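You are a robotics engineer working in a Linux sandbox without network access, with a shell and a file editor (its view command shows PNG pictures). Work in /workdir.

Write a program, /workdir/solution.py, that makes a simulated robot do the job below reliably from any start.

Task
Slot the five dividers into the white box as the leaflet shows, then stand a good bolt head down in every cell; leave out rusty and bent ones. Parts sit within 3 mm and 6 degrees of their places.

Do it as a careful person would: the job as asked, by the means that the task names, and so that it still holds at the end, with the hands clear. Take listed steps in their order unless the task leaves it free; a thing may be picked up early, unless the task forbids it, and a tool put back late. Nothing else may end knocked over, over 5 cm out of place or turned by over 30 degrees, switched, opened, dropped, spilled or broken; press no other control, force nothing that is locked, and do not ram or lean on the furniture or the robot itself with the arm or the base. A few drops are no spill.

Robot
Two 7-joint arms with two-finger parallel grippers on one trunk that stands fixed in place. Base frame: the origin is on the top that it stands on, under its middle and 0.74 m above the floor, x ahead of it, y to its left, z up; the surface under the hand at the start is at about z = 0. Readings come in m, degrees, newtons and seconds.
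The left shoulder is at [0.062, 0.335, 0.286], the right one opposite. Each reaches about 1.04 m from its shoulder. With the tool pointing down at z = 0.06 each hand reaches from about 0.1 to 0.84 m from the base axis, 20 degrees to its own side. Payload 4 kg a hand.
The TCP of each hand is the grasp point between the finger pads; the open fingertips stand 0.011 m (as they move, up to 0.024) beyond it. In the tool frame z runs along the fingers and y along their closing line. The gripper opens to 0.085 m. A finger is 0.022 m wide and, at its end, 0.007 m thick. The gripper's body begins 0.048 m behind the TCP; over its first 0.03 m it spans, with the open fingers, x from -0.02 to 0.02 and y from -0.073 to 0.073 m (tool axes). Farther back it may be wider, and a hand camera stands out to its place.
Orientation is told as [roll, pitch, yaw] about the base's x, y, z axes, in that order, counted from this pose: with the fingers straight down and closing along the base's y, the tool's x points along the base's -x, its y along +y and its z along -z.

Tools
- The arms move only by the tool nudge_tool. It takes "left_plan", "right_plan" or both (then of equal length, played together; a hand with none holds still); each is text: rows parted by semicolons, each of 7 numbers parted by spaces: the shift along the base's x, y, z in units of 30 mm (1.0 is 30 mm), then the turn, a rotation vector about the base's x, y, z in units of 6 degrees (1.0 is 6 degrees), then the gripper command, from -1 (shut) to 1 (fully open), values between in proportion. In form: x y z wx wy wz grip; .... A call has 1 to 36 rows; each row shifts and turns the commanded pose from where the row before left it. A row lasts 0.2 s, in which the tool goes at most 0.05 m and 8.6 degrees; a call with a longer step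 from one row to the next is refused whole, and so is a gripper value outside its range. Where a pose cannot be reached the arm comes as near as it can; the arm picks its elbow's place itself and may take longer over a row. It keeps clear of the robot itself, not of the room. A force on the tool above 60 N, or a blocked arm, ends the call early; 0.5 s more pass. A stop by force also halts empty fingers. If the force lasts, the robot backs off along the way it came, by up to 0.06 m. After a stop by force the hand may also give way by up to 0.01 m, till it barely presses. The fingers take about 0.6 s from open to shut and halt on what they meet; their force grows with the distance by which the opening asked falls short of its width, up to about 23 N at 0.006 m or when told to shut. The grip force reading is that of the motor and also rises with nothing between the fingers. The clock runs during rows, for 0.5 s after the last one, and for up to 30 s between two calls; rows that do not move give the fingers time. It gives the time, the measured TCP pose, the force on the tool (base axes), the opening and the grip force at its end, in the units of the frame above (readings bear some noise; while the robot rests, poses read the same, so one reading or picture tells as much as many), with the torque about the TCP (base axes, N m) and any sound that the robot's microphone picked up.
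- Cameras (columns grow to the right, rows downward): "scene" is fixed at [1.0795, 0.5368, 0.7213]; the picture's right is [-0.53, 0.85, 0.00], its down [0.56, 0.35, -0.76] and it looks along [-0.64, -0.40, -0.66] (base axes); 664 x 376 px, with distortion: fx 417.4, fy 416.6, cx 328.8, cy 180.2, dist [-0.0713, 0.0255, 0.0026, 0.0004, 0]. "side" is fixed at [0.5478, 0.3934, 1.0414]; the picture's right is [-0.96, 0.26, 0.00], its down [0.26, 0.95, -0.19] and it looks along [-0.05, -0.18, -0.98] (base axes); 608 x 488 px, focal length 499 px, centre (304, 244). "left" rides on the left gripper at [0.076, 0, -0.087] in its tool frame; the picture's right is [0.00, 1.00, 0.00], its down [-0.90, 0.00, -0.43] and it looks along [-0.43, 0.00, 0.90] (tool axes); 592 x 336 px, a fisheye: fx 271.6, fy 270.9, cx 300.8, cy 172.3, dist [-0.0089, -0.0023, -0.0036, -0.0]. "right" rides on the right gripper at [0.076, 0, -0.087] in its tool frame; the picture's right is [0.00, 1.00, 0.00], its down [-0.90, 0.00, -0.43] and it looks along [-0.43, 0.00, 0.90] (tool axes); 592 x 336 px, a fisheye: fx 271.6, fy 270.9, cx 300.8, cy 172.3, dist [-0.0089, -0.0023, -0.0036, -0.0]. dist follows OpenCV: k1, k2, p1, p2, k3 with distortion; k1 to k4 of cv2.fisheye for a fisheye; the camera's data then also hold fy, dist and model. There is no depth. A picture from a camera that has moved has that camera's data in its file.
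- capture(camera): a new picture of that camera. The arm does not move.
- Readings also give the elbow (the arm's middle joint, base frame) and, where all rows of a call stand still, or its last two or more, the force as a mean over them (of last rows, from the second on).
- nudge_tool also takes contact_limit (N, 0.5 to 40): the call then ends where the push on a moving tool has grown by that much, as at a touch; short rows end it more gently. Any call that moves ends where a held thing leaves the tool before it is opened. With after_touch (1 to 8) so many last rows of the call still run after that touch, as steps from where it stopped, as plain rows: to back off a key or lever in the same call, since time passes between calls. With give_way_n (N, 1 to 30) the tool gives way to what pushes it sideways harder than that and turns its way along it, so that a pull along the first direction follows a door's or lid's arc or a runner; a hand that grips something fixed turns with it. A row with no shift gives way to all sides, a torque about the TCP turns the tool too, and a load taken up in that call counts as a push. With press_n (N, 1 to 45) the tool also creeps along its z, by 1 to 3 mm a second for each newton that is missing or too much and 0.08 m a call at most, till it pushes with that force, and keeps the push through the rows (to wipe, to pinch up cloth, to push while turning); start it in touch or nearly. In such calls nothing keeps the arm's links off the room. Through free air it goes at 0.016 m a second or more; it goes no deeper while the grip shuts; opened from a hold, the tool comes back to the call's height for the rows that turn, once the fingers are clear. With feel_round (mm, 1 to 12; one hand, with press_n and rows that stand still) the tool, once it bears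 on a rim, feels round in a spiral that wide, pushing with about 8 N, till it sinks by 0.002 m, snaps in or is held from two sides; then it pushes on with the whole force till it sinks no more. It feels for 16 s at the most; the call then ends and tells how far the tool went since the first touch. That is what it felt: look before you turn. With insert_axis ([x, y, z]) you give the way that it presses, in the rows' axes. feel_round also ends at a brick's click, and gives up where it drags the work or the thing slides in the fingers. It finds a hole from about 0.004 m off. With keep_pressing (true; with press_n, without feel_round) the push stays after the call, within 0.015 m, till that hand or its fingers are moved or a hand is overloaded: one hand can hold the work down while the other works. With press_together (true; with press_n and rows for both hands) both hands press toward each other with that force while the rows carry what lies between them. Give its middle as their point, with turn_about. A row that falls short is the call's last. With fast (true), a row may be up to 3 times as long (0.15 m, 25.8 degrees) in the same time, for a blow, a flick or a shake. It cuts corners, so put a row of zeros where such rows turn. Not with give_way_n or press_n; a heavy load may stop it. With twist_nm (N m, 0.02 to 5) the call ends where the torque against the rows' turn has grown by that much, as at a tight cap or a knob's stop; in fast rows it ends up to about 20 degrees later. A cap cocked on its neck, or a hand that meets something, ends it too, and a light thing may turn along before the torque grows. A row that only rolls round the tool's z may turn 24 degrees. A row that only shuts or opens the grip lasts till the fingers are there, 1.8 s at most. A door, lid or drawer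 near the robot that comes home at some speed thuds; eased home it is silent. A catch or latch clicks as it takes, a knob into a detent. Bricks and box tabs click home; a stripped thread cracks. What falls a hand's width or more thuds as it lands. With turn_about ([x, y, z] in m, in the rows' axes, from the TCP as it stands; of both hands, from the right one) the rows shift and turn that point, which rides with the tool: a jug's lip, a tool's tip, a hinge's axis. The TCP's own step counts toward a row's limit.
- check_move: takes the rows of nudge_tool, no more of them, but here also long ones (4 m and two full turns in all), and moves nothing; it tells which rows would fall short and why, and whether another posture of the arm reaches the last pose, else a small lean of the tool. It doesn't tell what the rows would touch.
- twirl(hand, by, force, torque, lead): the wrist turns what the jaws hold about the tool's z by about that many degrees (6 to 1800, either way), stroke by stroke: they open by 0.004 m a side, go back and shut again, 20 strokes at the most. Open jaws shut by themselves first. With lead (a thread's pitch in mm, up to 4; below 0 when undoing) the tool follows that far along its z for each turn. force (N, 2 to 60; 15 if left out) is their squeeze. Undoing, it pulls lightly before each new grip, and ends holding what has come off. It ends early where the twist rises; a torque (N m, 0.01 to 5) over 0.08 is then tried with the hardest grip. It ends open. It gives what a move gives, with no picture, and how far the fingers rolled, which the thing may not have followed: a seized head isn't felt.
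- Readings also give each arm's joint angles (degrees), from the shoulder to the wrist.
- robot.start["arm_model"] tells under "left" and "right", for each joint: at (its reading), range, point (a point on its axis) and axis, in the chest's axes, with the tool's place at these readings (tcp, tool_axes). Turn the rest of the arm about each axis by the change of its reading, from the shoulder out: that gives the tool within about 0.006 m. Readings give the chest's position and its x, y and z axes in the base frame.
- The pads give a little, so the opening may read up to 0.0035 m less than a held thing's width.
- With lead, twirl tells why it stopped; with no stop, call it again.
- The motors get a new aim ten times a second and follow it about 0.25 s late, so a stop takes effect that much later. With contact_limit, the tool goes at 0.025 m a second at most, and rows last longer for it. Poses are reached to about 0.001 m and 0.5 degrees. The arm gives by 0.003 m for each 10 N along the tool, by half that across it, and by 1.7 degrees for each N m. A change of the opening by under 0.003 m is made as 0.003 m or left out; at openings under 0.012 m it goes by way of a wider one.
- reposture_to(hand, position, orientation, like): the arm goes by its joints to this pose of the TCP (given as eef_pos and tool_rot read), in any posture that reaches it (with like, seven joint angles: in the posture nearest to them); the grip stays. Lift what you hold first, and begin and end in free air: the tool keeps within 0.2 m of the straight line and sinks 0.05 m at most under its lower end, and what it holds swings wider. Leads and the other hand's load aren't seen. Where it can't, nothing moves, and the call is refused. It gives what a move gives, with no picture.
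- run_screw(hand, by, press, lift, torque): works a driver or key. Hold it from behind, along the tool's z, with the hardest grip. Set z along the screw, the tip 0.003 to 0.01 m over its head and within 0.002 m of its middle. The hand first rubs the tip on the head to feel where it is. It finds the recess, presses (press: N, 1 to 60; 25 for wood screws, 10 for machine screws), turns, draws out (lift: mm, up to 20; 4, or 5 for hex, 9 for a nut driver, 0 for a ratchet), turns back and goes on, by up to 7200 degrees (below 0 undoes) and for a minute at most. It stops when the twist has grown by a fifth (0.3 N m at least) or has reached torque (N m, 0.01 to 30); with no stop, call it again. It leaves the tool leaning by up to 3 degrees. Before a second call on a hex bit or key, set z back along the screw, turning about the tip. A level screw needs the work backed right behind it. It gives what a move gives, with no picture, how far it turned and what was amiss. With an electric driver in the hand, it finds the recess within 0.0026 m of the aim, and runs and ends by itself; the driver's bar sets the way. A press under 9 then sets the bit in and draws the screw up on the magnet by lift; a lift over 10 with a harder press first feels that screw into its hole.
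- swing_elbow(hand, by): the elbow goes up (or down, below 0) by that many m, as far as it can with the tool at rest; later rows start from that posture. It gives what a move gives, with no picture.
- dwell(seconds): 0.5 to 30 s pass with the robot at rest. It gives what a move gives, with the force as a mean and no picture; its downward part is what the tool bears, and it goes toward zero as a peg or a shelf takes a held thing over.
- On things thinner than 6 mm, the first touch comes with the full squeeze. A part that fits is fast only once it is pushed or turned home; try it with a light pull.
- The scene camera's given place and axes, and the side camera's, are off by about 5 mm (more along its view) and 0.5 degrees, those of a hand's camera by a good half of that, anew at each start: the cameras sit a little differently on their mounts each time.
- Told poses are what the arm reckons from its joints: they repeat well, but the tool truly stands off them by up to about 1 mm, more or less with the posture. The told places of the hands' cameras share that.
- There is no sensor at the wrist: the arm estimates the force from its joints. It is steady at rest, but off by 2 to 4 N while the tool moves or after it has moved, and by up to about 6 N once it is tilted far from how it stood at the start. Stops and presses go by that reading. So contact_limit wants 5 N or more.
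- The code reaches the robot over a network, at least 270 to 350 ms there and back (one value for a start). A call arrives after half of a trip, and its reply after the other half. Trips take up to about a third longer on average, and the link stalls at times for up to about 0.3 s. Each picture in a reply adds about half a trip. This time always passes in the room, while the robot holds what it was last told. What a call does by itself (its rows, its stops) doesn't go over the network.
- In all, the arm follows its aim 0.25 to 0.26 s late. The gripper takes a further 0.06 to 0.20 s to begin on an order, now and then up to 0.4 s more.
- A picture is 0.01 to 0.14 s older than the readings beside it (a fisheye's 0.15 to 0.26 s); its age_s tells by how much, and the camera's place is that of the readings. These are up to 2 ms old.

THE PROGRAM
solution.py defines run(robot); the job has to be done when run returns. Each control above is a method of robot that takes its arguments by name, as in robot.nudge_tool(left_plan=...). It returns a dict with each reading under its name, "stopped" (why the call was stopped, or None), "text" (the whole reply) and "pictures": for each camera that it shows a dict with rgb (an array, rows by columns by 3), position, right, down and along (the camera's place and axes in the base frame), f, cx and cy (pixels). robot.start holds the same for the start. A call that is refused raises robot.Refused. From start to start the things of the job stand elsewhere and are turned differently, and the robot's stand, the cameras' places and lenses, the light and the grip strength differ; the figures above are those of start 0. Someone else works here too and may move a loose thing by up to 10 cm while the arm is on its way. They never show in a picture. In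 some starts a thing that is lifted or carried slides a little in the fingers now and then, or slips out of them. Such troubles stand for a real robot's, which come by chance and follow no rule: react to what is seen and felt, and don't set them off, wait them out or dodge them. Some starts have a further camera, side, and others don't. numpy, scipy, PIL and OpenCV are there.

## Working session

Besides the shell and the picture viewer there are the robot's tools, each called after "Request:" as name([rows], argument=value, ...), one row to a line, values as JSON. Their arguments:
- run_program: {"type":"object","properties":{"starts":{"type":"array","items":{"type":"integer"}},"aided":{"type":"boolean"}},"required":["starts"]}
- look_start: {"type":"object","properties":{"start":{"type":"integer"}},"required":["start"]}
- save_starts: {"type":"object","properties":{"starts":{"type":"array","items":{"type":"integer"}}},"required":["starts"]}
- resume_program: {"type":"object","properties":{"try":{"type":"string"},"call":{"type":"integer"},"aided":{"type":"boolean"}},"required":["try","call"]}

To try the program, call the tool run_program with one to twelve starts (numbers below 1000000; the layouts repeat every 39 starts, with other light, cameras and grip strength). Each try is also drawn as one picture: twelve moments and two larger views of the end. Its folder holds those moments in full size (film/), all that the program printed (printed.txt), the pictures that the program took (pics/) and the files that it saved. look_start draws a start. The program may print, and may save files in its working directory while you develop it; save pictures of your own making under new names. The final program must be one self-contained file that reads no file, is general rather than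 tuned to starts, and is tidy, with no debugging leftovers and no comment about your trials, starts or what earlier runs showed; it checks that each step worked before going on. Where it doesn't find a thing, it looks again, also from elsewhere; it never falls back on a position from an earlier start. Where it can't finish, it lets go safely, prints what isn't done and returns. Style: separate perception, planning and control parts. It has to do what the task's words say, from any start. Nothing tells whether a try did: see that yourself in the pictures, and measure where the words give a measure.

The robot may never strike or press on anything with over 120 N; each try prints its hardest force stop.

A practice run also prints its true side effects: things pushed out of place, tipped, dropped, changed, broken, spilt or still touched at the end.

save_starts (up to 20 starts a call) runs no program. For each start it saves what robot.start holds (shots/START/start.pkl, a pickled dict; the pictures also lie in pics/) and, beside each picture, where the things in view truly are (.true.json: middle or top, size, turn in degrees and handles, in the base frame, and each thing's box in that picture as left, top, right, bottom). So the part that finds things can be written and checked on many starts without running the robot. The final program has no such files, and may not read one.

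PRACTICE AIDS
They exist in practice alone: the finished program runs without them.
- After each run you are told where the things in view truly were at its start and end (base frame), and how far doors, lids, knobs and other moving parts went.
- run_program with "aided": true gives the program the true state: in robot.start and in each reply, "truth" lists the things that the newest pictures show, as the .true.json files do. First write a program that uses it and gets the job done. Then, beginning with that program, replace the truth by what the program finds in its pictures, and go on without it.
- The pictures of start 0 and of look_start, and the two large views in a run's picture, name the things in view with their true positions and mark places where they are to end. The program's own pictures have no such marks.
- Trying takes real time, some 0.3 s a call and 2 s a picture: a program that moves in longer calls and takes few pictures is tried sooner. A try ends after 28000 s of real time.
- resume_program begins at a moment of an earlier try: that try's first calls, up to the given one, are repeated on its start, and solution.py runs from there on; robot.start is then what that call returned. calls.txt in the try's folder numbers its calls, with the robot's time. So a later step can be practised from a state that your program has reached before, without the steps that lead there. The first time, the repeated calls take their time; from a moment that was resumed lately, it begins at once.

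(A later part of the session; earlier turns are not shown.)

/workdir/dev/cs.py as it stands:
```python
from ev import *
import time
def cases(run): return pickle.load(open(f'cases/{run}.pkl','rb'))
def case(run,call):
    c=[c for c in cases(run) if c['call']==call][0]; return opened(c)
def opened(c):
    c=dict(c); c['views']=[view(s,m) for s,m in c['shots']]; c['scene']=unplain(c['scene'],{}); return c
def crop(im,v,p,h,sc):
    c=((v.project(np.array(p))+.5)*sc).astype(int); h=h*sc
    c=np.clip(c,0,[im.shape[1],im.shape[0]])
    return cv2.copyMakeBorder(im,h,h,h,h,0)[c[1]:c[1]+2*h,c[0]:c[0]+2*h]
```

```bash
cd /workdir; cat src/p3b_stray.py src/p5_arm.py
```

```text
# ======================================================================================
# Perception: a part that has fallen and lies anyhow
# ======================================================================================

def prism_edges(outline, low, high, step):
    """Points on the edges of a prism along z, as rows of: point, way along, normals of the two faces there."""
    corners = np.c_[outline, np.zeros(len(outline))]
    sides = np.roll(corners, -1, 0) - corners
    normals = np.cross(sides, UP) / np.linalg.norm(sides, axis=1, keepdims=True)
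    rows = []
    for corner, side, normal, before in zip(corners, sides, normals, np.roll(normals, 1, 0)):
        for z, way, other in ((low, side, -UP), (high, side, UP), (low, (high - low) * UP, before)):
            length = np.linalg.norm(way)
            shares = (np.arange(round(length / step)) + 0.5) / max(round(length / step), 1)
            rows += [(corner + z * UP + share * way, way / length, normal, other) for share in shares]
    return np.array(rows)


@cache
def wireframe(kind):
    """A part's `prism_edges`, and points well inside its outline, both counted from its middle."""
    half = HEIGHT[kind] / 2
    if kind == "bolt":
        neck, corners = HEAD_HEIGHT - half, np.multiply(HEAD_HALF, [(-1, -1), (1, -1), (1, 1), (-1, 1)])
        edges = np.vstack([prism_edges(circle(0, 0, 0, SHANK_RADIUS, 1, "", 12).points[:, :2], neck, half, 0.006),
                           prism_edges(corners, -half, neck, 0.005)])
        inside = np.vstack([combinations([0], [0], np.linspace(neck + 0.004, half - 0.004, 8)),
                            combinations((-0.009, 0, 0.009), [0], [neck - 0.004])])
    else:
        end, side = DIVIDER_LENGTH[kind] / 2, DIVIDER_THICKNESS / 2
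        slot = [(side, half), (side, 0), (-side, 0), (-side, half)]
        outline = [(-end, half), (-end, -half), (end, -half), (end, half)]
        outline += [(x + dx, y) for x in SLOTS[kind][::-1] for dx, y in slot]
        edges = prism_edges(outline, -side, side, 0.011) @ rotation("x", np.pi / 2 * (-1 if kind == "long" else 1))
        inside = combinations(np.unique(SLOTS[kind][:, None] + [-0.0225, -0.0105, 0.0105, 0.0225]), [0],
                              np.linspace(0.007 - half, half - 0.007, 4))
    return edges.astype(np.float32), inside.astype(np.float32)


class Sight:
    """A view laid flat on a `grid` on the table, with what speaks for a part of some kind at each place.
    An edge is a complex number with twice its angle, so that it does not matter which side is brighter.
    `fill` tells what may lie inside the part's outline, and `top` what may be one of its upward faces."""

    def __init__(self, view, kind, scene, grid):
        self.eye, self.low = view.position.astype(np.float32), grid[0, 0].astype(np.float32)
        self.step, self.size = float(grid[0, 1, 0] - grid[0, 0, 0]), len(grid)
        self.seen = cv2.erode(view.from_above(view.clear, grid, 0), np.ones((5, 5))) > 0.99
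        rgb = view.from_above(cv2.GaussianBlur(view.rgb, (0, 0), 0.6), grid, 0)
        red, green, blue = np.moveaxis(rgb, 2, 0)
        self.light, grey = 100 * np.log(rgb + 20), (blue + 5) / (red + 5)
        if kind == "bolt":
            steel = np.clip(np.min([(grey - 0.78) / 0.15, (1.3 - grey) / 0.15, (blue - 45) / 20], 0), -1, 1)
            known = view.from_above(view.silhouette([block.corners for block in scene.upright], 3), grid, 0) > 0.3
            self.edges = self._new_edges(40 * steel[..., None], scene)
            self.fill, self.top = 0.5 * self.seen * np.minimum(steel, ~known), np.zeros_like(steel)
        else:
            self.edges = self._new_edges(self.light, scene)
            busy = np.maximum((grey - 0.72) / 0.1, 2 * cv2.blur(np.abs(self.edges), (5, 5)))
            dull = np.maximum((130 - green) / 30, (grey - 0.7) / 0.1)
            self.fill = -0.4 * self.seen * np.clip(busy, 0, 1)
            self.top = -0.3 * self.seen * np.clip(cv2.erode(dull, np.ones((5, 5))), 0, 1)
        self.blur(0.002)

    def _new_edges(self, image, scene):
        """The image's edges, without those that the known things account for."""
        gx, gy = (cv2.Sobel(image, cv2.CV_32F, dx, 1 - dx).reshape(image.shape) for dx in (1, 0))
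        edges = ((gy - 1j * gx) ** 2).mean(-1) / (8000 * self.step) ** 2
        known = np.zeros((*edges.shape, 2), np.float32)
        for block in scene.plates + scene.upright:
            corners = np.rint(self.flat(block.corners)).astype(int)
            for start, end in (corners[[i, i + k]] for i in range(8) for k in (1, 2, 4) if not i & k):
                way = complex(*(end - start))
                if abs(way) * self.step > 0.008:
                    way = (way / abs(way)) ** 2
                    cv2.line(known, start, end, (way.real, way.imag), round(0.005 / self.step))
        new = edges.real * known[..., 0] + edges.imag * known[..., 1] < 0.7 * np.abs(edges)
        return self.seen * new * edges / (np.abs(edges) + 6 ** 2)

    def blur(self, width):
        """Let each edge count this far to either side."""
        real, imag = (cv2.GaussianBlur(part, (0, 0), width / self.step) for part in (self.edges.real, self.edges.imag))
        self.blurred = ((real - 1j * imag) * np.hypot(1, width / 0.0015)).astype(np.complex64)

    def flat(self, points):
        stretch = self.eye[2] / (self.eye[2] - points[..., 2:])
        return (self.eye[:2] - self.low + (points[..., :2] - self.eye[:2]) * stretch) / self.step

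    def at(self, image, points):
        index = np.clip(np.rint(self.flat(points)).astype(np.int32), 0, self.size - 1)
        return image[index[..., 1], index[..., 0]]

    def support(self, points, ways):
        """How clearly an edge runs through each point in the given way (-1..1)."""
        way = ways[..., :2] + (points[..., :2] - self.eye[:2]) * ways[..., 2:] / (self.eye[2] - points[..., 2:])
        way = way[..., 0] + 1j * way[..., 1]
        return np.minimum((self.at(self.blurred, points) * way * way).real / (np.abs(way) ** 2 + 0.01), 1)

    def rays(self):
        """The lines of sight to both ends of each long, straight edge."""
        image = np.clip(self.light[..., 1] - 310, 0, 255).astype(np.uint8)
        ends = cv2.createLineSegmentDetector().detect(image)[0].reshape(-1, 2, 2)
        ends = ends[np.linalg.norm(ends[:, 1] - ends[:, 0], axis=1) * self.step > 0.022]
        return np.dstack([self.low + self.step * ends, np.zeros((len(ends), 2))]) - self.eye


def divider_guesses(sights, kind, centre, half, random, count=40000):
    """Random frames of a divider's middle that put one of its long edges on a line that two views agree on."""
    lines = []
    for (first, rays), (second, others) in permutations([(sight, sight.rays()) for sight in sights], 2):
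        planes = np.cross(others[:, 0], others[:, 1])
        depths = planes @ (second.eye - first.eye) / (rays @ planes.T + 1e-12)
        ends = first.eye + np.einsum("ikj,ikc->ijkc", depths, rays).reshape(-1, 2, 3)
        lines.append(ends[(np.abs(ends - [*centre[:2], 0.061]) < [half + 0.03, half + 0.03, 0.064]).all((1, 2))])
    ends = np.vstack(lines)
    lengths = np.linalg.norm(ends[:, 1] - ends[:, 0], axis=1)
    ways = (ends[:, 1] - ends[:, 0]) / lengths[:, None]
    points = ends[:, :1] + np.linspace(0.05, 0.95, 8)[:, None] * (ends[:, 1:] - ends[:, :1])
    support = np.sort([sight.support(points, ways[:, None]).mean(1) for sight in sights], 0)[1:].mean(0)
    weights = np.maximum(support, 0) ** 6 * lengths ** 2 * (lengths < DIVIDER_LENGTH[kind] + 0.015) + 1e-20
    chosen = random.choice(len(ends), count, p=weights / weights.sum())
    across = np.cross(ways[chosen], random.normal(size=(count, 3)))
    across /= np.linalg.norm(across, axis=1, keepdims=True)
    along = (DIVIDER_LENGTH[kind] - 0.005 - lengths[chosen]) / 2 * np.clip(random.uniform(-1.5, 1.5, count), -1, 1)
    middles = np.c_[along, np.zeros(count), random.choice([-0.5, 0.5], count) * DIVIDER_HEIGHT]
    axes = np.stack([ways[chosen], across, np.cross(ways[chosen], across)], -1)
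    return Frame(ends[chosen].mean(1), axes) @ Frame(middles, np.eye(3))


def bolt_guesses(sights, centre, half, random, count=20000):
    """Random frames of a bolt's middle at points that look like steel from all sides."""
    points = random.uniform([*centre[:2] - half, 0.003], [*centre[:2] + half, 0.1], (50 * count, 3))
    weights = np.maximum(np.mean([sight.at(sight.fill, points) for sight in sights], 0, float), 0) ** 4 + 1e-12
    chosen = random.choice(len(points), count, p=weights / weights.sum())
    return Frame(points[chosen], Rotation.random(count, random).as_matrix())


def stray_merits(sights, kind, scene, frames):
    """How well a part with its middle at each of the frames fits the views, and could rest there."""
    frames = Frame(frames.origin.astype(np.float32), frames.axes.astype(np.float32))
    edges, inside = wireframe(kind)
    local, ways, first, second = np.moveaxis(edges, 1, 0)
    points, ways, inside = (frames.points(local), frames.directions(ways), frames.points(inside))
    first_up, second_up = (frames.axes[:, 2] @ normals.T > 0.7 for normals in (first, second))

    def mean_where(chosen, values):
        return np.bincount(np.nonzero(chosen)[0], values, len(chosen)) / np.maximum(chosen.sum(1), 1)

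    outline, weights, colour = 0.0, 0.0, 0.0
    for sight in sights:
        eye = np.einsum("fij,fi->fj", frames.axes, sight.eye - frames.origin)
        shows = (eye @ first.T > (local * first).sum(1)) != (eye @ second.T > (local * second).sum(1))
        face_on = 1.0
        if kind != "bolt":
            shows |= first_up
            face_on = np.clip(4 * np.abs(eye[:, 1]) / np.linalg.norm(eye, axis=1) - 0.6, 0, 1)
        outline = outline + (0.7 + face_on) * mean_where(shows, sight.support(points[shows], ways[shows]))
        weights = weights + 0.7 + face_on
        colour = colour + face_on * sight.at(sight.fill, inside).mean(1)
        colour = colour + mean_where(first_up | second_up, sight.at(sight.top, points[first_up | second_up]))
    lowest, highest = scene.ground(points)
    sunk = np.clip((lowest - points[..., 2] - 0.002) / 0.004, 0, 1).mean(1)
    afloat = np.clip(((points[..., 2] - highest).min(1) - 0.003) / 0.015, 0, 1)
    return outline / weights + colour / len(sights) - sunk - 0.3 * afloat - (scene.aside(frames.origin) > 0.15)


def find_stray(views, kind, scene, centre, half, step):
    """The pose, in a square round `centre`, in which a part fits the views best, and its merit.
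    Random guesses are bred, the best of each round having ever closer offspring."""
    sights = [Sight(view, kind, scene, ground_grid(centre[:2], (half + 0.13,) * 2, step)) for view in views]
    random, brood = np.random.default_rng(0), 3000
    if kind == "bolt":
        frames, spread = bolt_guesses(sights, centre, half, random), (0.3, 0.3, 0.7)
    else:
        frames, spread = divider_guesses(sights, kind, centre, half, random), (0.3, 0.1, 0.1)
    flips = Rotation.from_rotvec(np.pi * np.vstack([np.zeros((9, 3)), np.eye(3)])).as_matrix()
    for size, parents in zip(np.geomspace(1, 0.03, 15), np.geomspace(600, 8, 15).astype(int)):
        for sight in sights:
            sight.blur(0.0006 + 0.0014 * size)
        merits = np.concatenate([stray_merits(sights, kind, scene, frames[first:first + brood])
                                 for first in range(0, len(frames.origin), brood)])
        change = size * random.normal(size=(brood, 6)) * random.uniform(0.2, 1, (brood, 1))
        turns = Rotation.from_rotvec(change[:, 3:] * spread).as_matrix() @ random.choice(flips, brood)
        change[:parents], turns[:parents] = 0, np.eye(3)
        frames = frames[np.resize(np.argsort(-merits)[:parents], brood)] @ Frame(0.008 * change[:, :3], turns)
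    return Part(kind, frames[0] @ level((0, 0, 0), HEIGHT[kind] / 2)), float(merits.max())


# ======================================================================================
# Control: one arm
# ======================================================================================

class Trouble(Exception):
    """A step did not work."""


class Arm:
    """Moves one hand through poses (x, y, z, roll, pitch, yaw) and takes its pictures."""

    def __init__(self, robot, name):
        self.robot, self.name = robot, name
        model = robot.start["arm_model"][name]
        self.reach = Reach(np.add(robot.start["chest position"], model["point"][1]))
        self.sense = np.sign(model["axis"][0][2])
        self.reading = robot.start
        self.aim = self.pose
        self.opening = FULL_OPENING
        self.calibration = None

    @property
    def pose(self):
        return np.r_[self.reading[self.name + "_eef_pos"], deg(self.reading[self.name + "_tool_rot"])]

    @property
    def width(self):
        return self.reading[self.name + "_grip_width"]

    @property
    def holds_something(self):
        return self.opening == 0 and self.width > 0.0012

    def holds(self, width):
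        return self.opening == 0 and abs(self.width - width) < 0.0016 + 0.04 * width

    def view_of(self, picture):
        return View(picture, self.calibration, tool_frame(self.pose), self.width)

    def look(self):
        return self.view_of(self.robot.capture(camera=self.name)["pictures"][self.name])

    def _row(self, start, end):
        spin = Rotation.from_matrix(tool_frame(end).axes @ tool_frame(start).axes.T).as_rotvec(degrees=True)
        numbers = [*(end[:3] - start[:3]) / 0.03, *spin / 6, 2 * self.opening / FULL_OPENING - 1]
        return " ".join(f"{n:.4f}" for n in numbers)

    def _send(self, rows, **options):
        for first in range(0, len(rows), 36):
            plan = {self.name + "_plan": ";".join(rows[first:first + 36])}
            self.reading = self.robot.nudge_tool(**plan, **options)
            if self.reading["stopped"]:
                break
        return self.reading["stopped"]

    def _rebase(self):
        """Take the measured pose as the one that the next rows start from."""
        self.aim = self.aim - self.miss(self.aim)

    def miss(self, target):
        difference = target - self.pose
        return np.r_[difference[:3], wrap(difference[3:])]

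    def move(self, *targets, step=0.04, rest=1, opening=None, **options):
        """Go through the targets. Gives why the arm stopped early, or None."""
        if opening is not None:
            self.opening = opening
        poses = [self.aim]
        for target in targets:
            poses += glide(poses[-1], np.array(target, float), step)
        poses += [poses[-1]] * rest
        stopped = self._send([self._row(a, b) for a, b in zip(poses, poses[1:])], **options)
        self.aim = poses[-1]
        miss = self.miss(self.aim)
        if stopped or np.linalg.norm(miss[:3]) > 0.004 or np.abs(miss[3:]).max() > deg(2):
            self.aim = min(poses, key=lambda pose: np.linalg.norm(self.miss(pose) * [1, 1, 1, 0.1, 0.1, 0.1]))
            self._rebase()
        return stopped

    def is_at(self, target):
        return (np.abs(self.miss(target)) < [0.01] * 3 + [deg(5)] * 3).all()

    def go(self, *targets, roughly=False, **options):
        """A move through free air, which nothing should stop."""
        stopped = self.move(*targets, **options)
        if stopped or not (roughly or self.is_at(targets[-1])):
            raise Trouble(stopped or "the arm falls short of its aim")

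    def feel(self, target):
        """Go slowly toward the target until something is in the way. Gives the distance that is left."""
        way = (target - self.aim)[:3]
        self.move(target, step=0.01, contact_limit=10)
        return self.miss(target)[:3] @ way / np.linalg.norm(way)

    def settle(self):
        """Take out what friction leaves between the aim and the measured pose."""
        for _ in range(3):
            miss = self.miss(self.aim)
            if np.linalg.norm(miss[:2]) < 0.0006 and np.abs(miss[3:]).max() < deg(0.45):
                return
            stopped = self._send([self._row(self.aim - 0.7 * miss, self.aim), self._row(self.aim, self.aim)])
            if stopped:
                self._rebase()
                raise Trouble(stopped)

    def grip(self, opening):
        self.opening = opening
        if self._send([self._row(self.aim, self.aim)] * 2):
            self._rebase()

    def pinch(self, pose, width):
        """From close by, feel the way to the pose and shut the fingers on something this wide."""
        opening = self.opening
        self.settle()
        if self.feel(pose) > 0.003:
            raise Trouble("the fingers met something on their way to the part")
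        self.grip(0)
        if not self.holds(width):
            self.grip(opening)
            raise Trouble("the fingers did not close on the part")

    def rise(self, z):
        """Straight up to the height z, if the hand is lower."""
        if self.aim[2] < z:
            self.move(raised(self.aim, z - self.aim[2]), step=0.02, rest=0)

    def park(self):
        """Up and away to the resting pose; by the joints if the straight way is barred."""
        self.move(*self.reach.way(self.aim, raised(self.aim, HIGH_Z - self.aim[2]), self.reach.rest()))
        if not self.is_at(self.reach.rest()):
            self.unfold()

    def withdraw(self):
        """Back along the fingers, and on to the resting pose."""
        self.move(*self.reach.way(self.aim, backed(self.aim, 2 * APPROACH)), rest=0)
        self.park()

    def unfold(self):
        """Go to the resting pose with the elbow up and the wrist in the middle of its range."""
        self.rise(HIGH_Z)
        rest = self.reach.rest()
        like = [self.sense * np.degrees(self.reach.bearing(rest)), 10, 0, 85, 0, 85, 0]
        self.reading = self.robot.reposture_to(hand=self.name, position=rest[:3].tolist(),
                                               orientation=np.degrees(wrap(rest[3:])).tolist(), like=like)
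        self.aim = rest
        self._rebase()
```

```bash
cd /workdir; cat src/p4a_plan.py src/p4b_rescue.py; cat dev/dbg.py dev/inj.py dev/ed.py dev/lg.sh dev/build.sh
```

```text
# ======================================================================================
# Planning
# ======================================================================================

HIGH_Z = 0.38
SWING_Z = 0.23
CARRY_Z = {"long": 0.085, "short": 0.085, "bolt": 0.102}
UPPER_ARM = 0.421
FOREARM = 0.314
WRIST_TO_TCP = 0.31
WRIST_RANGE = (0.262, 0.714)
PITCHES = deg([0, 5, -5, 10, -10, 15, -15, 20, -20, 25, -25, 30, -30])
CHANGE_OF_ARMS = deg(4)
FLIPS = [level((0, 0, 0)), level((0, 0, np.pi))]


def raised(pose, height):
    return pose + [0, 0, height, 0, 0, 0]


def backed(pose, distance):
    """The pose drawn back along the fingers."""
    return np.r_[tool_frame(pose).points(-distance * UP), pose[3:]]


def glide(start, end, step):
    """Poses, one a row, that lead from start to end and ease in and out."""
    change = end - start
    rows = max(np.linalg.norm(change[:3]) / step, np.abs(change[3:]).sum() / deg(8))
    weights = np.ones(max(1, int(np.ceil(rows - 0.01))))
    if rows > 1.5:
        weights = np.r_[0.5, weights[1:], 0.5]
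    return [start + share * change for share in np.cumsum(weights) / weights.sum()]


def grasp_for(kind, pitch):
    """A part's frame in the tool's when it is held by its top, the hand leaning by `pitch` about its closing
    line. The fingers close on a divider's faces, and on a bolt's shank in line with its head."""
    hand = rotation("z", np.pi / 2 if kind == "bolt" else 0.0) @ rotation("y", pitch) @ TOOL_DOWN
    return Frame(PINCH_AT, np.eye(3)) @ Frame(-GRIP_DEPTH / 2 * UP, hand).inverse()


def holding_pose(part, grasp, near_yaw):
    """The pose of a hand that holds a part as `grasp`; of the two ways round, the one near `near_yaw`."""
    poses = [pose_of(part.frame @ flip @ grasp.inverse(), near_yaw) for flip in FLIPS]
    return min(poses, key=lambda pose: abs(pose[5] - near_yaw))


def carry_lift(part):
    """How far a part has to rise to pass over everything in the row."""
    return max(CARRY_Z[part.kind] - (part.top[2] - HEIGHT[part.kind]), 0.02)


def misfit(part, goal):
    """How far a part is from its goal: the distance of its middle, and the angle."""
    relative = goal.frame.inverse() @ part.frame
    relative = relative @ level((0, 0, wrap(relative.yaw, np.pi) - relative.yaw))
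    middle = -HEIGHT[part.kind] / 2 * UP
    return np.linalg.norm(relative.points(middle) - middle), Rotation.from_matrix(relative.axes).magnitude()


class Reach:
    """Where an arm can hold its hand with the fingers pointing more or less down."""

    def __init__(self, shoulder):
        self.shoulder = shoulder

    def bearing(self, point):
        return np.arctan2(point[1] - self.shoulder[1], point[0] - self.shoulder[0])

    def easy_yaw(self, point, yaw=None):
        """The yaw with the wrist in the middle of its range, or the one in line with `yaw` nearest to it."""
        middle = self.bearing(point) - np.pi
        return middle if yaw is None else middle + wrap(yaw - middle, np.pi)

    def margin(self, pose):
        """How far a pose is from stretching or folding the arm too much, and its camera from the other arm."""
        wrist, camera = tool_frame(pose).points([-WRIST_TO_TCP * UP, CAMERA_AT])
        span, gap = np.linalg.norm(wrist - self.shoulder), np.linalg.norm(camera[:2] - self.shoulder[:2] * [1, -1])
        return min(span - WRIST_RANGE[0], WRIST_RANGE[1] - span, gap - 0.11)

    def allows(self, pose):
        """Whether the arm reaches a pose, however it leans, with its three wrist joints well inside their ranges."""
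        if self.margin(pose) < 0:
            return False
        tool = tool_frame(pose)
        wrist = tool.points(-WRIST_TO_TCP * UP)
        span = np.linalg.norm(wrist - self.shoulder)
        dip = (np.arccos((FOREARM ** 2 + span ** 2 - UPPER_ARM ** 2) / (2 * FOREARM * span))
               - np.arcsin((wrist - self.shoulder)[2] / span))
        forearm, elbow_hinge, _ = (rotation("z", self.bearing(wrist)) @ rotation("y", dip)).T
        hinge = np.cross(forearm, tool.axes[:, 2])
        hinge /= np.linalg.norm(hinge) + 1e-9
        angles = np.arccos(np.clip([hinge @ elbow_hinge, forearm @ tool.axes[:, 2], -hinge @ tool.axes[:, 1]], -1, 1))
        return angles[0] < deg(100) and deg(15) < angles[1] < deg(110) and angles[2] < deg(165)

    def pose_for(self, tool):
        return pose_of(tool, self.easy_yaw(tool.origin))

    def nearest(self, pose):
        """The pose, shifted toward or away from the shoulder as far as it takes to reach it."""
        outward = np.r_[rotation("z", self.bearing(pose))[:, 0], 0, 0, 0]
        shifts = sorted(np.arange(-0.5, 0.3, 0.005), key=abs)
        return next((pose + s * outward for s in shifts if self.margin(pose + s * outward) >= 0), pose)

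    def way(self, *poses):
        """Steps that lead from the first pose to the last by way of the others, all within reach."""
        return [self.nearest(pose) for start, end in zip(poses, poses[1:]) for pose in glide(start, end, 0.035)]

    def swing(self, start, *ends):
        """A `way` to poses that lean and face quite otherwise: the hand turns high up, and upright."""
        return self.way(start, *(np.r_[pose[:2], SWING_Z, 0, 0, pose[5]] for pose in (start, ends[0])), *ends)

    def rest(self):
        point = self.shoulder + [0.32, 0.06 * np.sign(self.shoulder[1]), 0.0]
        return np.array([point[0], point[1], HIGH_Z, 0, 0, self.easy_yaw(point)])

    def hold(self, part, grasp):
        """The pose that holds a part where it is, and by what margin the arm reaches it and can lift from it."""
        easy = self.easy_yaw(part.top)
        poses = [holding_pose(part, grasp, easy + turn) for turn in deg([0, -35, 35])]
        margins = [min(self.margin(pose), self.margin(raised(pose, carry_lift(part)))) for pose in poses]
        best = np.argmax(np.minimum(margins, 0))
        return poses[best], margins[best]

    def best_grasp(self, *parts):
        """The most upright grasp with which the arm reaches a part in all the given places, and its cost."""
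        options = []
        for pitch in PITCHES:
            grasp = grasp_for(parts[0].kind, pitch)
            shortfall = -min(self.hold(part, grasp)[1] for part in parts)
            if shortfall <= 0:
                return grasp, abs(pitch)
            options.append((grasp, 1 + 100 * shortfall + abs(pitch)))
        return min(options, key=lambda option: option[1])


def viewpoint(point, yaw, height, slant=deg(16)):
    """The pose whose camera sees a point from `height` above it, `slant` off the vertical."""
    pose = np.array([0, 0, 0, 0, 0, yaw], float)
    camera = point + height * (UP - np.tan(slant) * rotation("z", yaw)[:, 0])
    pose[:3] = camera - tool_frame(pose).points(CAMERA_AT)
    return pose


def plan_transfer(reaches, at_work, parts, goals):
    """Which arm (by its reach) should bring which part to which goal next, and with what grasp.
    An arm first takes what is easy for it and hard for the other one."""
    options = []
    for reach, other in (reaches, reaches[::-1]):
        def hardship(part):
            return reach.best_grasp(part)[1], other.hold(part, grasp_for(part.kind, 0.0))[1]

        part, goal = min(parts, key=hardship), min(goals, key=hardship)
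        grasp, cost = reach.best_grasp(part, goal)
        options.append((cost + CHANGE_OF_ARMS * (reach is not at_work), reach, part, goal, grasp))
    return min(options, key=lambda option: option[0])[1:]


# ======================================================================================
# Planning: picking up a part that has fallen
# ======================================================================================

MOST_LEAN = deg(55)
MEETING_Z = 0.17
APPROACH = 0.05
FINGER_PLAY = 0.012
TAKER_OPENING = 0.034
SHOVE = 0.032


@cache
def hand_points(opening):
    """Points all over a hand, its camera and its wrist, in the tool frame."""
    camera = combinations((0.04, 0.1), (-0.035, 0.035), (-0.125, -0.072))
    wrist = np.vstack([circle(0, 0, z, 0.048, 1, "", 6).points for z in (-0.075, -0.05 - WRIST_TO_TCP)])
    share = np.linspace(0, 1, 9)[:, None, None, None]
    points = np.vstack([(share * body[:, None] + (1 - share) * body).reshape(-1, 3)
                        for body in hand_bodies(opening) + [camera, wrist]])
    return points[np.unique(np.round(points / 0.004), axis=0, return_index=True)[1]]


def swept(tool, opening):
    """The hand's points on its way in to a frame, and the room that each needs; only the fingertips may touch."""
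    points = hand_points(opening)
    needed = np.minimum(0.1 * (fingertip_reach(opening) - points[:, 2]) - 0.0015, 0.008)
    return np.vstack([tool.points(points - back * UP) for back in np.linspace(0, APPROACH, 3)]), np.tile(needed, 3)


def is_free(scene, pose, *openings):
    sweeps = (swept(tool_frame(pose), opening) for opening in openings)
    return all((scene.room(points) >= needed).all() for points, needed in sweeps)


def pinches(kind):
    """Ways to pinch a part: a point in its frame, the closing line, and the width there."""
    if kind == "bolt":
        lines = rotation("z", deg(np.arange(0, 360, 10)))
        return [(-depth * UP, axes, THICKNESS[kind]) for depth in (0.02, 0.036, 0.048, 0.064) for axes in lines]
    end, middle = DIVIDER_LENGTH[kind] / 2 - 0.012, -DIVIDER_HEIGHT / 2
    faces = combinations((-end, 0, end), [0], middle + np.array([-0.017, 0.017]))
    return ([(point, rotation("z", turn), THICKNESS[kind]) for point in faces for turn in (0, np.pi)]
            + [(point, rotation("x", turn), DIVIDER_HEIGHT) for turn in (-np.pi / 2, np.pi / 2)
               for point in combinations((0.006 - end, 0, end - 0.006), [0], [middle])])


def picks(reaches, tool, width, stray, scene):
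    """(reach, pose, width) for each arm that gets to a fallen part with the tool at this frame, and can lift it."""
    if -tool.axes[2, 2] > np.cos(MOST_LEAN):
        for reach in reaches:
            pose = reach.pose_for(tool)
            way = [pose, backed(pose, APPROACH), raised(pose, MEETING_Z - stray.middle[2])]
            if all(map(reach.allows, way)) and is_free(scene, pose, width, width + FINGER_PLAY):
                yield reach, pose, width


def pick_options(stray, scene, reaches):
    """All the `picks` for a fallen part, the surest first."""
    pitches = rotation("y", deg(np.arange(-180, 180, 10))) @ TOOL_DOWN
    options = []
    for point, closing, width in pinches(stray.kind):
        point = stray.frame.points(point)
        for axes in stray.frame.axes @ closing @ pitches:
            lean, slope = np.arccos(min(-axes[2, 2], 1)), abs(axes[2, 1])
            for depth in (0.0075, 0.0045, 0.0015) if width == DIVIDER_HEIGHT else (0.0075, 0.0045):
                if lean < MOST_LEAN:
                    cost = lean + slope - 40 * depth + 10 * np.linalg.norm(point - stray.middle)
                    options.append((cost, Frame(point - (fingertip_reach(width) - depth) * axes[:, 2], axes), width))
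    for _, tool, width in sorted(options, key=lambda option: option[0]):
        if stray.blocks[-1].distance(tool.points(hand_points(width))).min() > -0.001:
            yield from picks(reaches, tool, width, stray, scene)


def meeting_poses(kind, scene, giver, held, taker, grasp):
    """Poses in which one hand, holding a part as `held`, offers it and the other takes it as `grasp`; or None.
    The hands lean away from each other, over the part's holder if they can."""
    backs = [-frame.axes[2] for frame in (held, grasp)]
    up, apart = (v / (np.linalg.norm(v) + 1e-9) for v in (backs[0] + backs[1], backs[0] - backs[1]))
    if backs[0] @ up < np.cos(MOST_LEAN):
        return None
    holder, box = scene.places[HOLDER[kind]], scene.places["box"]
    offered = Frame(np.zeros(3), np.array([apart, np.cross(up, apart), up])) @ level((0, 0, 0), HEIGHT[kind] / 2)
    for share, turn in combinations((0, 0.4, 0.8), deg([0, 25, -25, 50, -50, 75, -75])):
        x, y, _ = holder + share * (box - holder)
        part = level((x, y, np.sign(giver.shoulder[1]) * np.pi / 2 + turn), MEETING_Z) @ offered
        hands = [(reach, reach.pose_for(part @ frame.inverse())) for reach, frame in ((giver, held), (taker, grasp))]
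        if all(reach.allows(pose) and reach.allows(backed(pose, APPROACH)) and is_free(scene, pose, TAKER_OPENING)
               for reach, pose in hands):
            return [pose for _, pose in hands]
    return None


def hands_apart(held, width, grasp):
    """Whether a second hand can come in to hold a part as `grasp` while the first holds it as `held`."""
    first, second = (swept(frame.inverse(), opening)[0]
                     for frame, opening in ((held, width + FINGER_PLAY), (grasp, TAKER_OPENING)))
    return np.isinf(KDTree(first).query(second, distance_upper_bound=0.009)[0]).all()


@dataclass
class Rescue:
    """One arm grips a fallen part at `pick`, where it is `width` wide. The part ends up held as `grasp`: at once,
    or in the other hand after the two have met at the `meeting` poses. Without a grasp it can only be lifted."""
    reach: Reach
    pick: np.ndarray
    width: float
    grasp: Frame = None
    meeting: list = None


def plan_rescue(stray, scene, reaches, goal):
    """The best Rescue for a fallen part that belongs at `goal`, or None if no hand gets to it."""
    shifts = [0.0] if stray.kind == "bolt" else [0.0, CELL_PITCH, -CELL_PITCH]
    grasps = [grasp_for(stray.kind, pitch) @ level((shift, 0, 0)) for shift in shifts for pitch in PITCHES]
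    fitting = {reach: [grasp @ flip for grasp in grasps if reach.hold(goal, grasp)[1] >= 0 for flip in FLIPS]
               for reach in reaches}
    for reach in reaches:
        for grasp in fitting[reach]:
            for pick in picks([reach], stray.frame @ grasp.inverse(), THICKNESS[stray.kind], stray, scene):
                return Rescue(*pick, grasp)
    lift_only = None
    for giver, pick, width in islice(pick_options(stray, scene, reaches), 60):
        lift_only = lift_only or Rescue(giver, pick, width)
        held, taker = tool_frame(pick).inverse() @ stray.frame, reaches[giver is reaches[0]]
        for grasp in fitting[taker]:
            meeting = hands_apart(held, width, grasp) and meeting_poses(stray.kind, scene, giver, held, taker, grasp)
            if meeting:
                return Rescue(giver, pick, width, grasp, meeting)
    return lift_only


def shoves(stray, scene, reaches, yaw):
    """(reach, start, end) for each way in which shut fingers can push a part along in the direction `yaw`."""
    way, side, _ = rotation("z", yaw).T
    offsets = stray.points - stray.middle
    rear = stray.points[np.argsort(offsets @ way + np.abs(offsets @ side) / 2)[:10]]
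    for pitch, turn, depth in combinations(deg([0, 20, -20]), deg([0, 180, 90, 270]), (0.006, 0.002)):
        axes = rotation("z", yaw + turn) @ rotation("y", pitch) @ TOOL_DOWN
        for point, reach in product(rear, reaches):
            tool = Frame(point - depth * UP - 0.018 * way - FINGER_REACH * axes[:, 2], axes)
            poses = reach.pose_for(tool) + np.outer(np.linspace(0, SHOVE + 0.007, 4), [*way, 0, 0, 0])
            if (min(block.distance(swept(tool, 0.0)[0]).min() for block in stray.blocks) > 0.002
                    and all(reach.allows(pose) and is_free(scene, raised(pose, -0.002), 0.0) for pose in poses)):
                yield reach, poses[0], poses[-1]


def plan_shove(stray, scene, reaches):
    """One of the `shoves` that bring a fallen part to where a hand gets to it, or at least elsewhere; or None."""
    x, y, _ = stray.frame.axes[:, 2 if stray.kind == "bolt" else 0]
    fallback = None
    for yaw in np.arctan2(y, x) + deg([0, 180, 90, 270, 45, 135, 225, 315]):
        moved = Part(stray.kind, Frame(stray.top + SHOVE * rotation("z", yaw)[:, 0], stray.frame.axes))
        if (scene.aside(moved.middle) < max(scene.aside(stray.middle), 0.1)
                and scene.room(moved.points).min() > min(scene.room(stray.points).min(), 0) - 0.002):
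            shove = next(shoves(stray, scene, reaches, yaw), None)
            if shove and any(pick_options(moved, scene, reaches)):
                return shove
            fallback = fallback or shove
    return fallback


def set_down(scene, reach, pose, part):
    """For a hand that holds a part at `pose`: the pose that lays it on the freest spot of the rack or the tray.
    If the arm gets to none, that is `pose` itself."""
    spots = combinations(*[np.linspace(-0.04, 0.04, 5)] * 2, [0])
    shifts = np.vstack([level(scene.places[name], RAILS_Z).points(spots) for name in ("rack", "tray")])
    shifts -= [*part.middle[:2], part.points[:, 2].min()]
    rooms = np.min([block.distance(part.points + shifts[:, None]).min(1) for block in scene.upright], 0)
    for k in np.argsort(np.linalg.norm(shifts, axis=1) / 10 - np.minimum(rooms, 0.05)):
        down = reach.pose_for(tool_frame(pose + np.r_[shifts[k], 0, 0, 0]))
        if rooms[k] > 0.01 and reach.allows(down) and is_free(scene, down, TAKER_OPENING):
            return down
    return pose




# ---- development only
import pickle as _pickle, time as _time, traceback as _tb
_LOG = open('log.txt', 'w'); _EV = []; _T = {}
np.set_printoptions(suppress=True, linewidth=220, precision=2)
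_MM = np.array([1e3, 1e3, 1e3, 57.3, 57.3, 57.3])
def _n(): return len(_T['tap'].log) - 1
def _say(*a): print(f'[{_n()}]', *[round(x, 4) if isinstance(x, float) else x for x in a], file=_LOG, flush=True)
_print = print
def print(*a, **k):
    if k: _print(*a, **k)
    else: _say('PRINT', *a)
class _Tap:
    def __init__(s, robot):
        s._r = robot; s.start = robot.start; s.log = [('start', {}, robot.start)]
    def __getattr__(s, n):
        f = getattr(s._r, n)
        if not callable(f) or n == 'Refused': return f
        def call(**k):
            out = f(**k); s.log.append((n, k, out))
            if out.get('stopped') or (n == 'nudge_tool' and 'left the tool' in out['text']):
                h = 'left' if 'left_plan' in k else 'right'
                _say('STOP', str(out['stopped'])[:70], np.round(out[h + '_eef_pos'], 4).tolist(), out[h + '_wrist_force'], out[h + '_grip_width'], 't', out['clock'])
            elif n == 'nudge_tool' and 'short' in out['text'].lower().replace('short divider', ''): j = out['text'].lower().replace('short divider', '             ').find('short'); _say('SHORT', out['text'][max(j - 70, 0):j + 40].replace(chr(10), ' '))
            snd = [x for x in out if 'sound' in x and out[x]]
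            if snd: _say('SOUND', [out[x] for x in snd])
            return out
        return call
def _rel(a, b):
    if a is None: return None
    r = b.frame.inverse() @ a.frame; r = r @ level((0, 0, wrap(r.yaw, np.pi) - r.yaw))
    return np.r_[r.origin, Rotation.from_matrix(r.axes).as_rotvec()] * _MM
def _plain(x):
    if isinstance(x, View): return ('view', x._call, x._mount)
    if isinstance(x, Part): return ('part', x.kind, x.frame.origin, x.frame.axes)
    if isinstance(x, Frame): return ('frame', x.origin, x.axes)
    if isinstance(x, Calibration): return np.r_[x.mount, x.gains]
    if isinstance(x, Scene): return ('scene', x._args[0], _plain(x._args[1]), x._args[2])
    if isinstance(x, Reach): return ('reach', x.shoulder)
    if isinstance(x, Rescue): return None
    if isinstance(x, Fit): return ('fit', x.values, x.shares, x.counts)
    if isinstance(x, (list, tuple)): return [_plain(y) for y in x]
    return x
_vi = View.__init__
def _view_init(s, picture, cal=None, *a, **k):
    _vi(s, picture, cal, *a, **k); s._call = _n(); s._mount = cal and np.r_[cal.mount, cal.gains]
View.__init__ = _view_init
def _watch(name, show):
    f = globals()[name]
    def g(*a, **k):
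        out = f(*a, **k); _EV.append((name, _n(), _plain(a), _plain(out))); _say(' ', name, *show(out, *a)); return out
    globals()[name] = g
_watch('find_twist', lambda o, *a: [round(o * 57.3, 1)])
_watch('find_pocketed_bolt', lambda o, v, b, *a: [_rel(o, b)])
_watch('find_racked_divider', lambda o, v, b: [_rel(o, b)])
_watch('find_seated_bolt', lambda o, v, b: [_rel(o, b)])
_watch('find_seated_divider', lambda o, v, b: [_rel(o, b)])
_watch('find_racked_dividers', lambda o, *a: [[p.kind for p in o]])
_watch('find_roughly', lambda o, n, *a: [n, o[0].round(4).tolist(), o[1]])
_watch('calibrate_camera', lambda o, *a: [o[0].values[3:] * _MM, o[0].shares, np.array(o[1].gains)])
def _method(cls, name, show, before=False):
    f = getattr(cls, name)
    def g(s, *a, **k):
        if before: _say(name, *show(s, None, *a))
        out = f(s, *a, **k)
        if not before: _say(' ', name, *show(s, out, *a))
        return out
    setattr(cls, name, g)
_method(Workplace, 'accept', lambda s, o, n, fit: [n, o, fit.values[:3].round(4).tolist(), fit.shares, fit.counts])
_method(Workplace, 'survey', lambda s, o, n: [n, s.arm.name, len(o)])
_method(Arm, 'feel', lambda s, o, t: [s.miss(t) * _MM, s.reading[s.name + '_wrist_force'], s.width])
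_watch('plan_transfer', lambda o, *a: ['======', 'left' if o[0].shoulder[1] > 0 else 'right', o[2].top.round(3).tolist(), 'pitch', round(np.degrees(np.arccos(min(1, -o[3].axes[2, 2])))), o[1].top.round(3).tolist()])
_si = Scene.__init__
def _scene_init(s, places, parts, shoulders):
    _si(s, places, parts, shoulders); s._args = (dict(places), parts, shoulders)
Scene.__init__ = _scene_init
def _truth(p):
    things = [t for _, _, r in _T['tap'].log[-8:] for t in r.get('truth', [])]
    if not things: return ''
    t = min(things, key=lambda t: np.linalg.norm(np.array(t['centre']) - p))
    return f"TRUE {t['name']} {t['centre']} yaw {t['yaw']} tilt {t['tilt']}"
def _desc(p): return [(p.middle * 1e3).round(), 'tilt', round(np.degrees(np.arccos(np.clip(p.frame.axes[2, 2], -1, 1))))]
_watch('find_stray', lambda o, v, k, sc, c, h, st: [k, h, 'merit', round(o[1], 2), *_desc(o[0]), _truth(o[0].middle)])
_watch('plan_rescue', lambda o, *a: [None] if o is None else ['left' if o.reach.shoulder[1] > 0 else 'right', o.pick * _MM, o.width, 'grasp' if o.grasp else 'LIFT ONLY', o.meeting and (np.array(o.meeting) * _MM).round().tolist()])
_watch('plan_shove', lambda o, *a: [o and (np.array(o[1:]) * _MM).round().tolist()])
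_method(Arm, 'pinch', lambda s, o, *a: [s.name, s.width, s.reading[s.name + '_wrist_force'], s.miss(s.aim) * _MM])
_method(Job, 'hand_over', lambda s, o, *a: ['done', s.arm.width])
_run = run
def run(robot):
    tap = _T['tap'] = _Tap(robot)
    try:
        _run(tap)
    except Exception:
        _say(_tb.format_exc()); raise
    finally:
        _pickle.dump(tap.log, open('log.pkl', 'wb')); _pickle.dump(_EV, open('ev.pkl', 'wb'))

# ---- development only: let parts fall on purpose, to practise picking them up
_P = {'long': 0.25, 'short': 0.25, 'bolt': 0.17}; _WINDOW = (0.6, 3.5); _DROP = []
_take = Job.take; _send0 = Arm._send; _pinch0 = Arm.pinch
def _take1(s, part, grasp):
    _T.setdefault('rng', np.random.default_rng(int(s.work.robot.start['pictures']['scene']['rgb'].sum())))
    _T['arm'] = _T['rng'].random() < _P[part.kind] and s.tried and np.linalg.norm(s.tried[-1] - part.top) < 0.01
    _take(s, part, grasp)
def _pinch1(s, *a):
    _pinch0(s, *a)
    if _T.pop('arm', None): _DROP[:] = [s.reading['clock'] + 0.3 + _T['rng'].uniform(*_WINDOW)]
def _send1(s, rows, **o):
    if _DROP and s.holds_something:
        k = max(int((_DROP[0] - s.reading['clock'] - 0.35) / 0.2), 0)
        if k < len(rows) or 'contact_limit' in o:
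            _DROP.clear(); k = 0 if 'contact_limit' in o else k
            g = 2 * (s.width + 0.008) / 0.085 - 1; R = _T['rng']
            nudge = np.r_[R.normal(size=2) * 0.15, 0.1, R.uniform(-0.25, 0.25, 2), 0]
            last = [np.array(r.split(), float)[:6] * 0.8 + nudge for r in (rows[k:k + 2] + ['0 0 0 0 0 0 0'] * 2)[:2]]
            text = [' '.join(f'{v:.3f}' for v in [*r, g]) for r in last]
            _send0(s, rows[:k] + text + [f'0 0 0.1 0 0 0 {g:.3f}'] * 2 + ['0 0 0 0 0 0 -1'] * 2)
            _say('INJECTED', s.pose * _MM)
            return 'injected drop'
    elif _DROP: _DROP.clear()
    return _send0(s, rows, **o)
Job.take = _take1; Arm.pinch = _pinch1; Arm._send = _send1
def sub(f,a,b):
    f='/workdir/src/'+f; s=open(f).read(); assert s.count(a)==1,(f,a,s.count(a)); open(f,'w').write(s.replace(a,b))
def cut(f,a,b,new=''):
    f='/workdir/src/'+f; s=open(f).read(); i=s.index(a); j=s.index(b,i) if b else len(s); open(f,'w').write(s[:i]+new+s[j:])
p0,p1,p2,p3,p4,p5,p6='p0_head.py p1_view.py p2_fit.py p3a_parts.py p4a_plan.py p5_arm.py p6_job.py'.split()
p3b='p3b_stray.py'
p4b='p4b_rescue.py'
#!/bin/bash
# lg.sh run [width]
grep "PRINT\|STOP\|find_stray.* 0.08 \|plan_rescue\|plan_shove\|SHORT\|SOUND\|Error" /workdir/runs/$1/log.txt | grep -v "Not done\|STOP.*held thing\|STOP.*changed by as\|Picking up" | sed 's/; the commanded pose is now the measured one//; s/ from the box.s middle//; s/  */ /g; s/PRINT //; s/bright long //; s/\.0,/,/g; s/ divider//g' | cut -c1-${2:-150}
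#!/bin/bash
cd /workdir/src; cat p[0-9]*.py > ../dev/sol.py
```

```bash
cd /workdir; ls runs | tail -12; ls runs/012_start26; grep -n "" runs/012_start26/log.txt | tail -75 | cut -c1-190; cat dev/t52.py dev/t45.py dev/vz.py | head -120
```

```text
011_start26
011_start27
011_start28
011_start29
012_start22
012_start23
012_start24
012_start25
012_start26
012_start27
012_start28
012_start29
calls.txt
ev.pkl
film
film.png
log.pkl
log.txt
pics
printed.txt
solution.py
49:[97]   accept tray True [0.2811, 0.1698, -0.0021] [0.47 0.65 0.79] [152 100 360]
50:[97]   survey tray left 12
51:[97]   plan_transfer ====== left [0.575, 0.203, 0.082] pitch 0 [0.373, 0.22, 0.08]
52:[99]   find_pocketed_bolt [ -0.6   -0.64   0.     0.     0.   -10.89]
53:[102]   feel [ 0.08  0.06 -0.4   0.1  -0.1   0.29] [-1.2, 2.0, 2.0] 0.0301
54:[103]   pinch left 0.0115 [-1.0, 1.8, 2.1] [-0.02  0.06 -0.4   0.2  -0.1   0.29]
55:[105] STOP stopped in row 8 (left hand): the held thing left the tool; the comman [0.5755, 0.2032, 0.179] [1.5, -1.4, -0.2] 0.0 t 211.6
56:[105] PRINT Trouble: stopped in row 8 (left hand): the held thing left the tool; the commanded pose is now the measured one
57:[109]   accept box True [0.5257, 0.1701, -0.0017] [0.96 1.  ] [71 73]
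58:[109]   find_seated_bolt [14.04 11.48  0.    0.    0.    4.35]
59:[109] PRINT The bolt at (+50, +33) mm from the box's middle sits badly; setting it again.
60:[112] STOP stopped in row 4 (left hand): the force on the tool changed by as much [0.5899, 0.2143, 0.0982] [-0.4, 2.0, 2.3] 0.0221 t 226.9
61:[112]   feel [-0.53  0.14 -7.2  -0.3  -0.2   0.15] [-0.4, 2.0, 2.3] 0.0221
62:[112] PRINT Trouble: the fingers met something on their way to the part
63:[116]   accept box True [0.5256, 0.1699, -0.001] [0.97 1.  ] [71 73]
64:[116]   find_seated_bolt None
65:[118]   accept box True [0.5261, 0.17, -0.0051] [1. 1.] [80 58]
66:[118]   find_seated_bolt [ 10.7    2.63   0.01   0.     0.   -37.02]
67:[118] PRINT The bolt at (+50, +33) mm from the box's middle sits badly; setting it again.
68:[121] STOP stopped in row 4 (left hand): the force on the tool changed by as much [0.5866, 0.205, 0.0978] [-1.3, 1.1, 3.1] 0.0221 t 248.2
69:[121]   feel [-0.13  0.29 -6.79  0.4   0.1   0.49] [-1.3, 1.1, 3.1] 0.0221
70:[121] PRINT Trouble: the fingers met something on their way to the part
71:[125]   accept box True [0.5257, 0.1697, -0.0024] [0.97 1.  ] [72 73]
72:[125]   find_seated_bolt None
73:[127]   accept box True [0.5256, 0.1697, -0.0043] [1. 1.] [82 58]
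74:[127]   find_seated_bolt [ 11.86   2.92   0.02   0.     0.   -38.57]
75:[127] PRINT The bolt at (+50, +33) mm from the box's middle sits badly; setting it again.
76:[131] STOP stopped in row 4 (left hand): the force on the tool changed by as much [0.5878, 0.2057, 0.0981] [0.7, 1.3, 1.7] 0.0221 t 270.0
77:[131]   feel [-0.68 -0.37 -7.08  0.1   0.1  -0.11] [0.7, 1.3, 1.7] 0.0221
78:[131] PRINT Trouble: the fingers met something on their way to the part
79:[135]   accept box True [0.5257, 0.1701, -0.0022] [0.96 1.  ] [71 73]
80:[135]   find_seated_bolt None
81:[137]   accept box True [0.5257, 0.17, -0.0045] [1. 1.] [80 58]
82:[137]   find_seated_bolt [ 12.14   1.81   0.01   0.     0.   -42.7 ]
83:[137] PRINT The bolt at (+50, +33) mm from the box's middle sits badly; setting it again.
84:[140] STOP stopped in row 4 (left hand): the force on the tool changed by as much [0.588, 0.2035, 0.0983] [-0.9, 1.1, 2.2] 0.0221 t 290.2
85:[140]   feel [-0.54  1.01 -7.29  0.    0.1   0.05] [-0.9, 1.1, 2.2] 0.0221
86:[140] PRINT Trouble: the fingers met something on their way to the part
87:[144]   accept box True [0.5259, 0.1699, -0.002] [0.96 1.  ] [71 73]
88:[144]   find_seated_bolt None
89:[146]   accept box True [0.5257, 0.17, -0.0042] [1. 1.] [80 58]
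90:[146]   find_seated_bolt [ 12.55   1.71   0.03   0.     0.   -46.28]
91:[146] PRINT The bolt at (+50, +33) mm from the box's middle sits badly; setting it again.
92:[151] STOP stopped in row 4 (left hand): the force on the tool changed by as much [0.5887, 0.2038, 0.0981] [-1.1, 2.3, 1.3] 0.0221 t 312.9
93:[151]   feel [-0.8   0.6  -7.07  0.1   0.1   0.18] [-1.1, 2.3, 1.3] 0.0221
94:[151] PRINT Trouble: the fingers met something on their way to the part
95:[155]   accept box True [0.5256, 0.1699, -0.001] [0.97 1.  ] [72 73]
96:[155]   find_seated_bolt None
97:[157]   accept box True [0.5258, 0.1699, -0.0037] [1. 1.] [82 58]
98:[157]   find_seated_bolt [ 11.24   2.44   0.01   0.     0.   -37.46]
99:[157] PRINT The bolt at (+50, +33) mm from the box's middle sits badly; setting it again.
100:[161] STOP stopped in row 4 (left hand): the force on the tool changed by as much [0.5871, 0.2052, 0.0982] [-1.3, 1.7, 1.9] 0.0221 t 334.5
101:[161]   feel [-0.46 -0.06 -7.19  0.1   0.   -0.07] [-1.3, 1.7, 1.9] 0.0221
102:[161] PRINT Trouble: the fingers met something on their way to the part
103:[165]   accept box True [0.5256, 0.1698, -0.0024] [0.97 1.  ] [70 73]
104:[165]   find_seated_bolt None
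105:[167]   accept box True [0.5257, 0.17, -0.0045] [1. 1.] [82 58]
106:[167]   find_seated_bolt [ 11.1    2.56   0.01   0.     0.   -35.31]
107:[167] PRINT The bolt at (+50, +33) mm from the box's middle sits badly; setting it again.
108:[171] STOP stopped in row 4 (left hand): the force on the tool changed by as much [0.5862, 0.205, 0.0981] [0.3, 0.9, 1.4] 0.0221 t 356.2
109:[171]   feel [ 0.26  0.31 -7.09  0.    0.1   0.33] [0.3, 0.9, 1.4] 0.0221
110:[171] PRINT Trouble: the fingers met something on their way to the part
111:[171] PRINT Giving up: the fingers met something on their way to the part
112:[173] PRINT Not done: bolt at (-50, -33) mm from the box's middle
113:[173] PRINT Not done: bolt at (-50, +0) mm from the box's middle
114:[173] PRINT Not done: bolt at (-50, +33) mm from the box's middle
115:[173] PRINT Not done: bolt at (-16, -33) mm from the box's middle
116:[173] PRINT Not done: bolt at (-16, +0) mm from the box's middle
117:[173] PRINT Not done: bolt at (-16, +33) mm from the box's middle
118:[173] PRINT Not done: bolt at (+16, -33) mm from the box's middle
119:[173] PRINT Not done: bolt at (+16, +0) mm from the box's middle
120:[173] PRINT Not done: bolt at (+16, +33) mm from the box's middle
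121:[173] PRINT Not done: bolt at (+50, -33) mm from the box's middle
122:[173] PRINT Not done: bolt at (+50, +0) mm from the box's middle
123:[173] PRINT Not done: bolt at (+50, +33) mm from the box's middle
from vz import *
run='012_start26'; L=load(run)
print([(t['centre'],t['yaw'],t['tilt']) for t in L[109][2]['truth'] if 'bright' in t['name'] and t['centre'][0]>0.45])
rows=[]
for n,i,a,o in events(run,'find_seated_bolt',L=L):
    print(i,rel(o,a[1]))
    if len(rows)<2: rows.append(overlay(dict(views=[a[0]]),[(o,(255,0,0))],h=80,sc=4))
save([np.hstack(rows)],'a')
for i in range(103,114): print(i,L[i][0],L[i][2].get('left_eef_pos'),L[i][2].get('left_tool_rot'),[(t['centre'],t['yaw'],t['tilt']) for t in L[i][2]['truth'] if 'bright' in t['name'] and t['centre'][0]>0.45])
from vz import *
import sys
rows=[]
for a in sys.argv[1:]:
    run,call=a.split('/'); run='011_start'+run if '_' not in run else run; call=int(call)
    c=opened(min(cases(run),key=lambda c:abs(c['call']-call)))
    p,m=S.find_stray(c['views'],c['kind'],c['scene'],c['centre'],c['half'],0.001 if c['half']>0.1 else 0.0007); print(m,p.middle*1e3)
    rows.append(overlay(c,[(p,(255,0,0))],h=70,sc=2))
save(rows,'a')
from cs import *
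def overlay(c,parts,h=70,sc=3,at=None):
    row=[]
    for v in c['views']:
        im=cv2.resize(np.clip(v.rgb,0,255).astype(np.uint8),None,fx=sc,fy=sc,interpolation=cv2.INTER_CUBIC)
        for p,col in parts:
            for b in p.blocks:
                P=b.frame.points(S.combinations((-b.half[0],b.half[0]),(-b.half[1],b.half[1]),(0,-b.height)))
                for i in range(8):
                    for k in (1,2,4):
                        if not i&k:
                            q=(v.project(np.linspace(P[i],P[i|k],8))+.5)*sc-.5
                            for x,y in q: cv2.circle(im,(int(round(x)),int(round(y))),1,col,-1)
        row.append(crop(im,v,at if at is not None else parts[0][0].middle,h,sc))
    return np.hstack(row)
def save(rows,name):
    from PIL import Image; Image.fromarray(np.vstack(rows)).save(f'/workdir/view/{name}.png')
```

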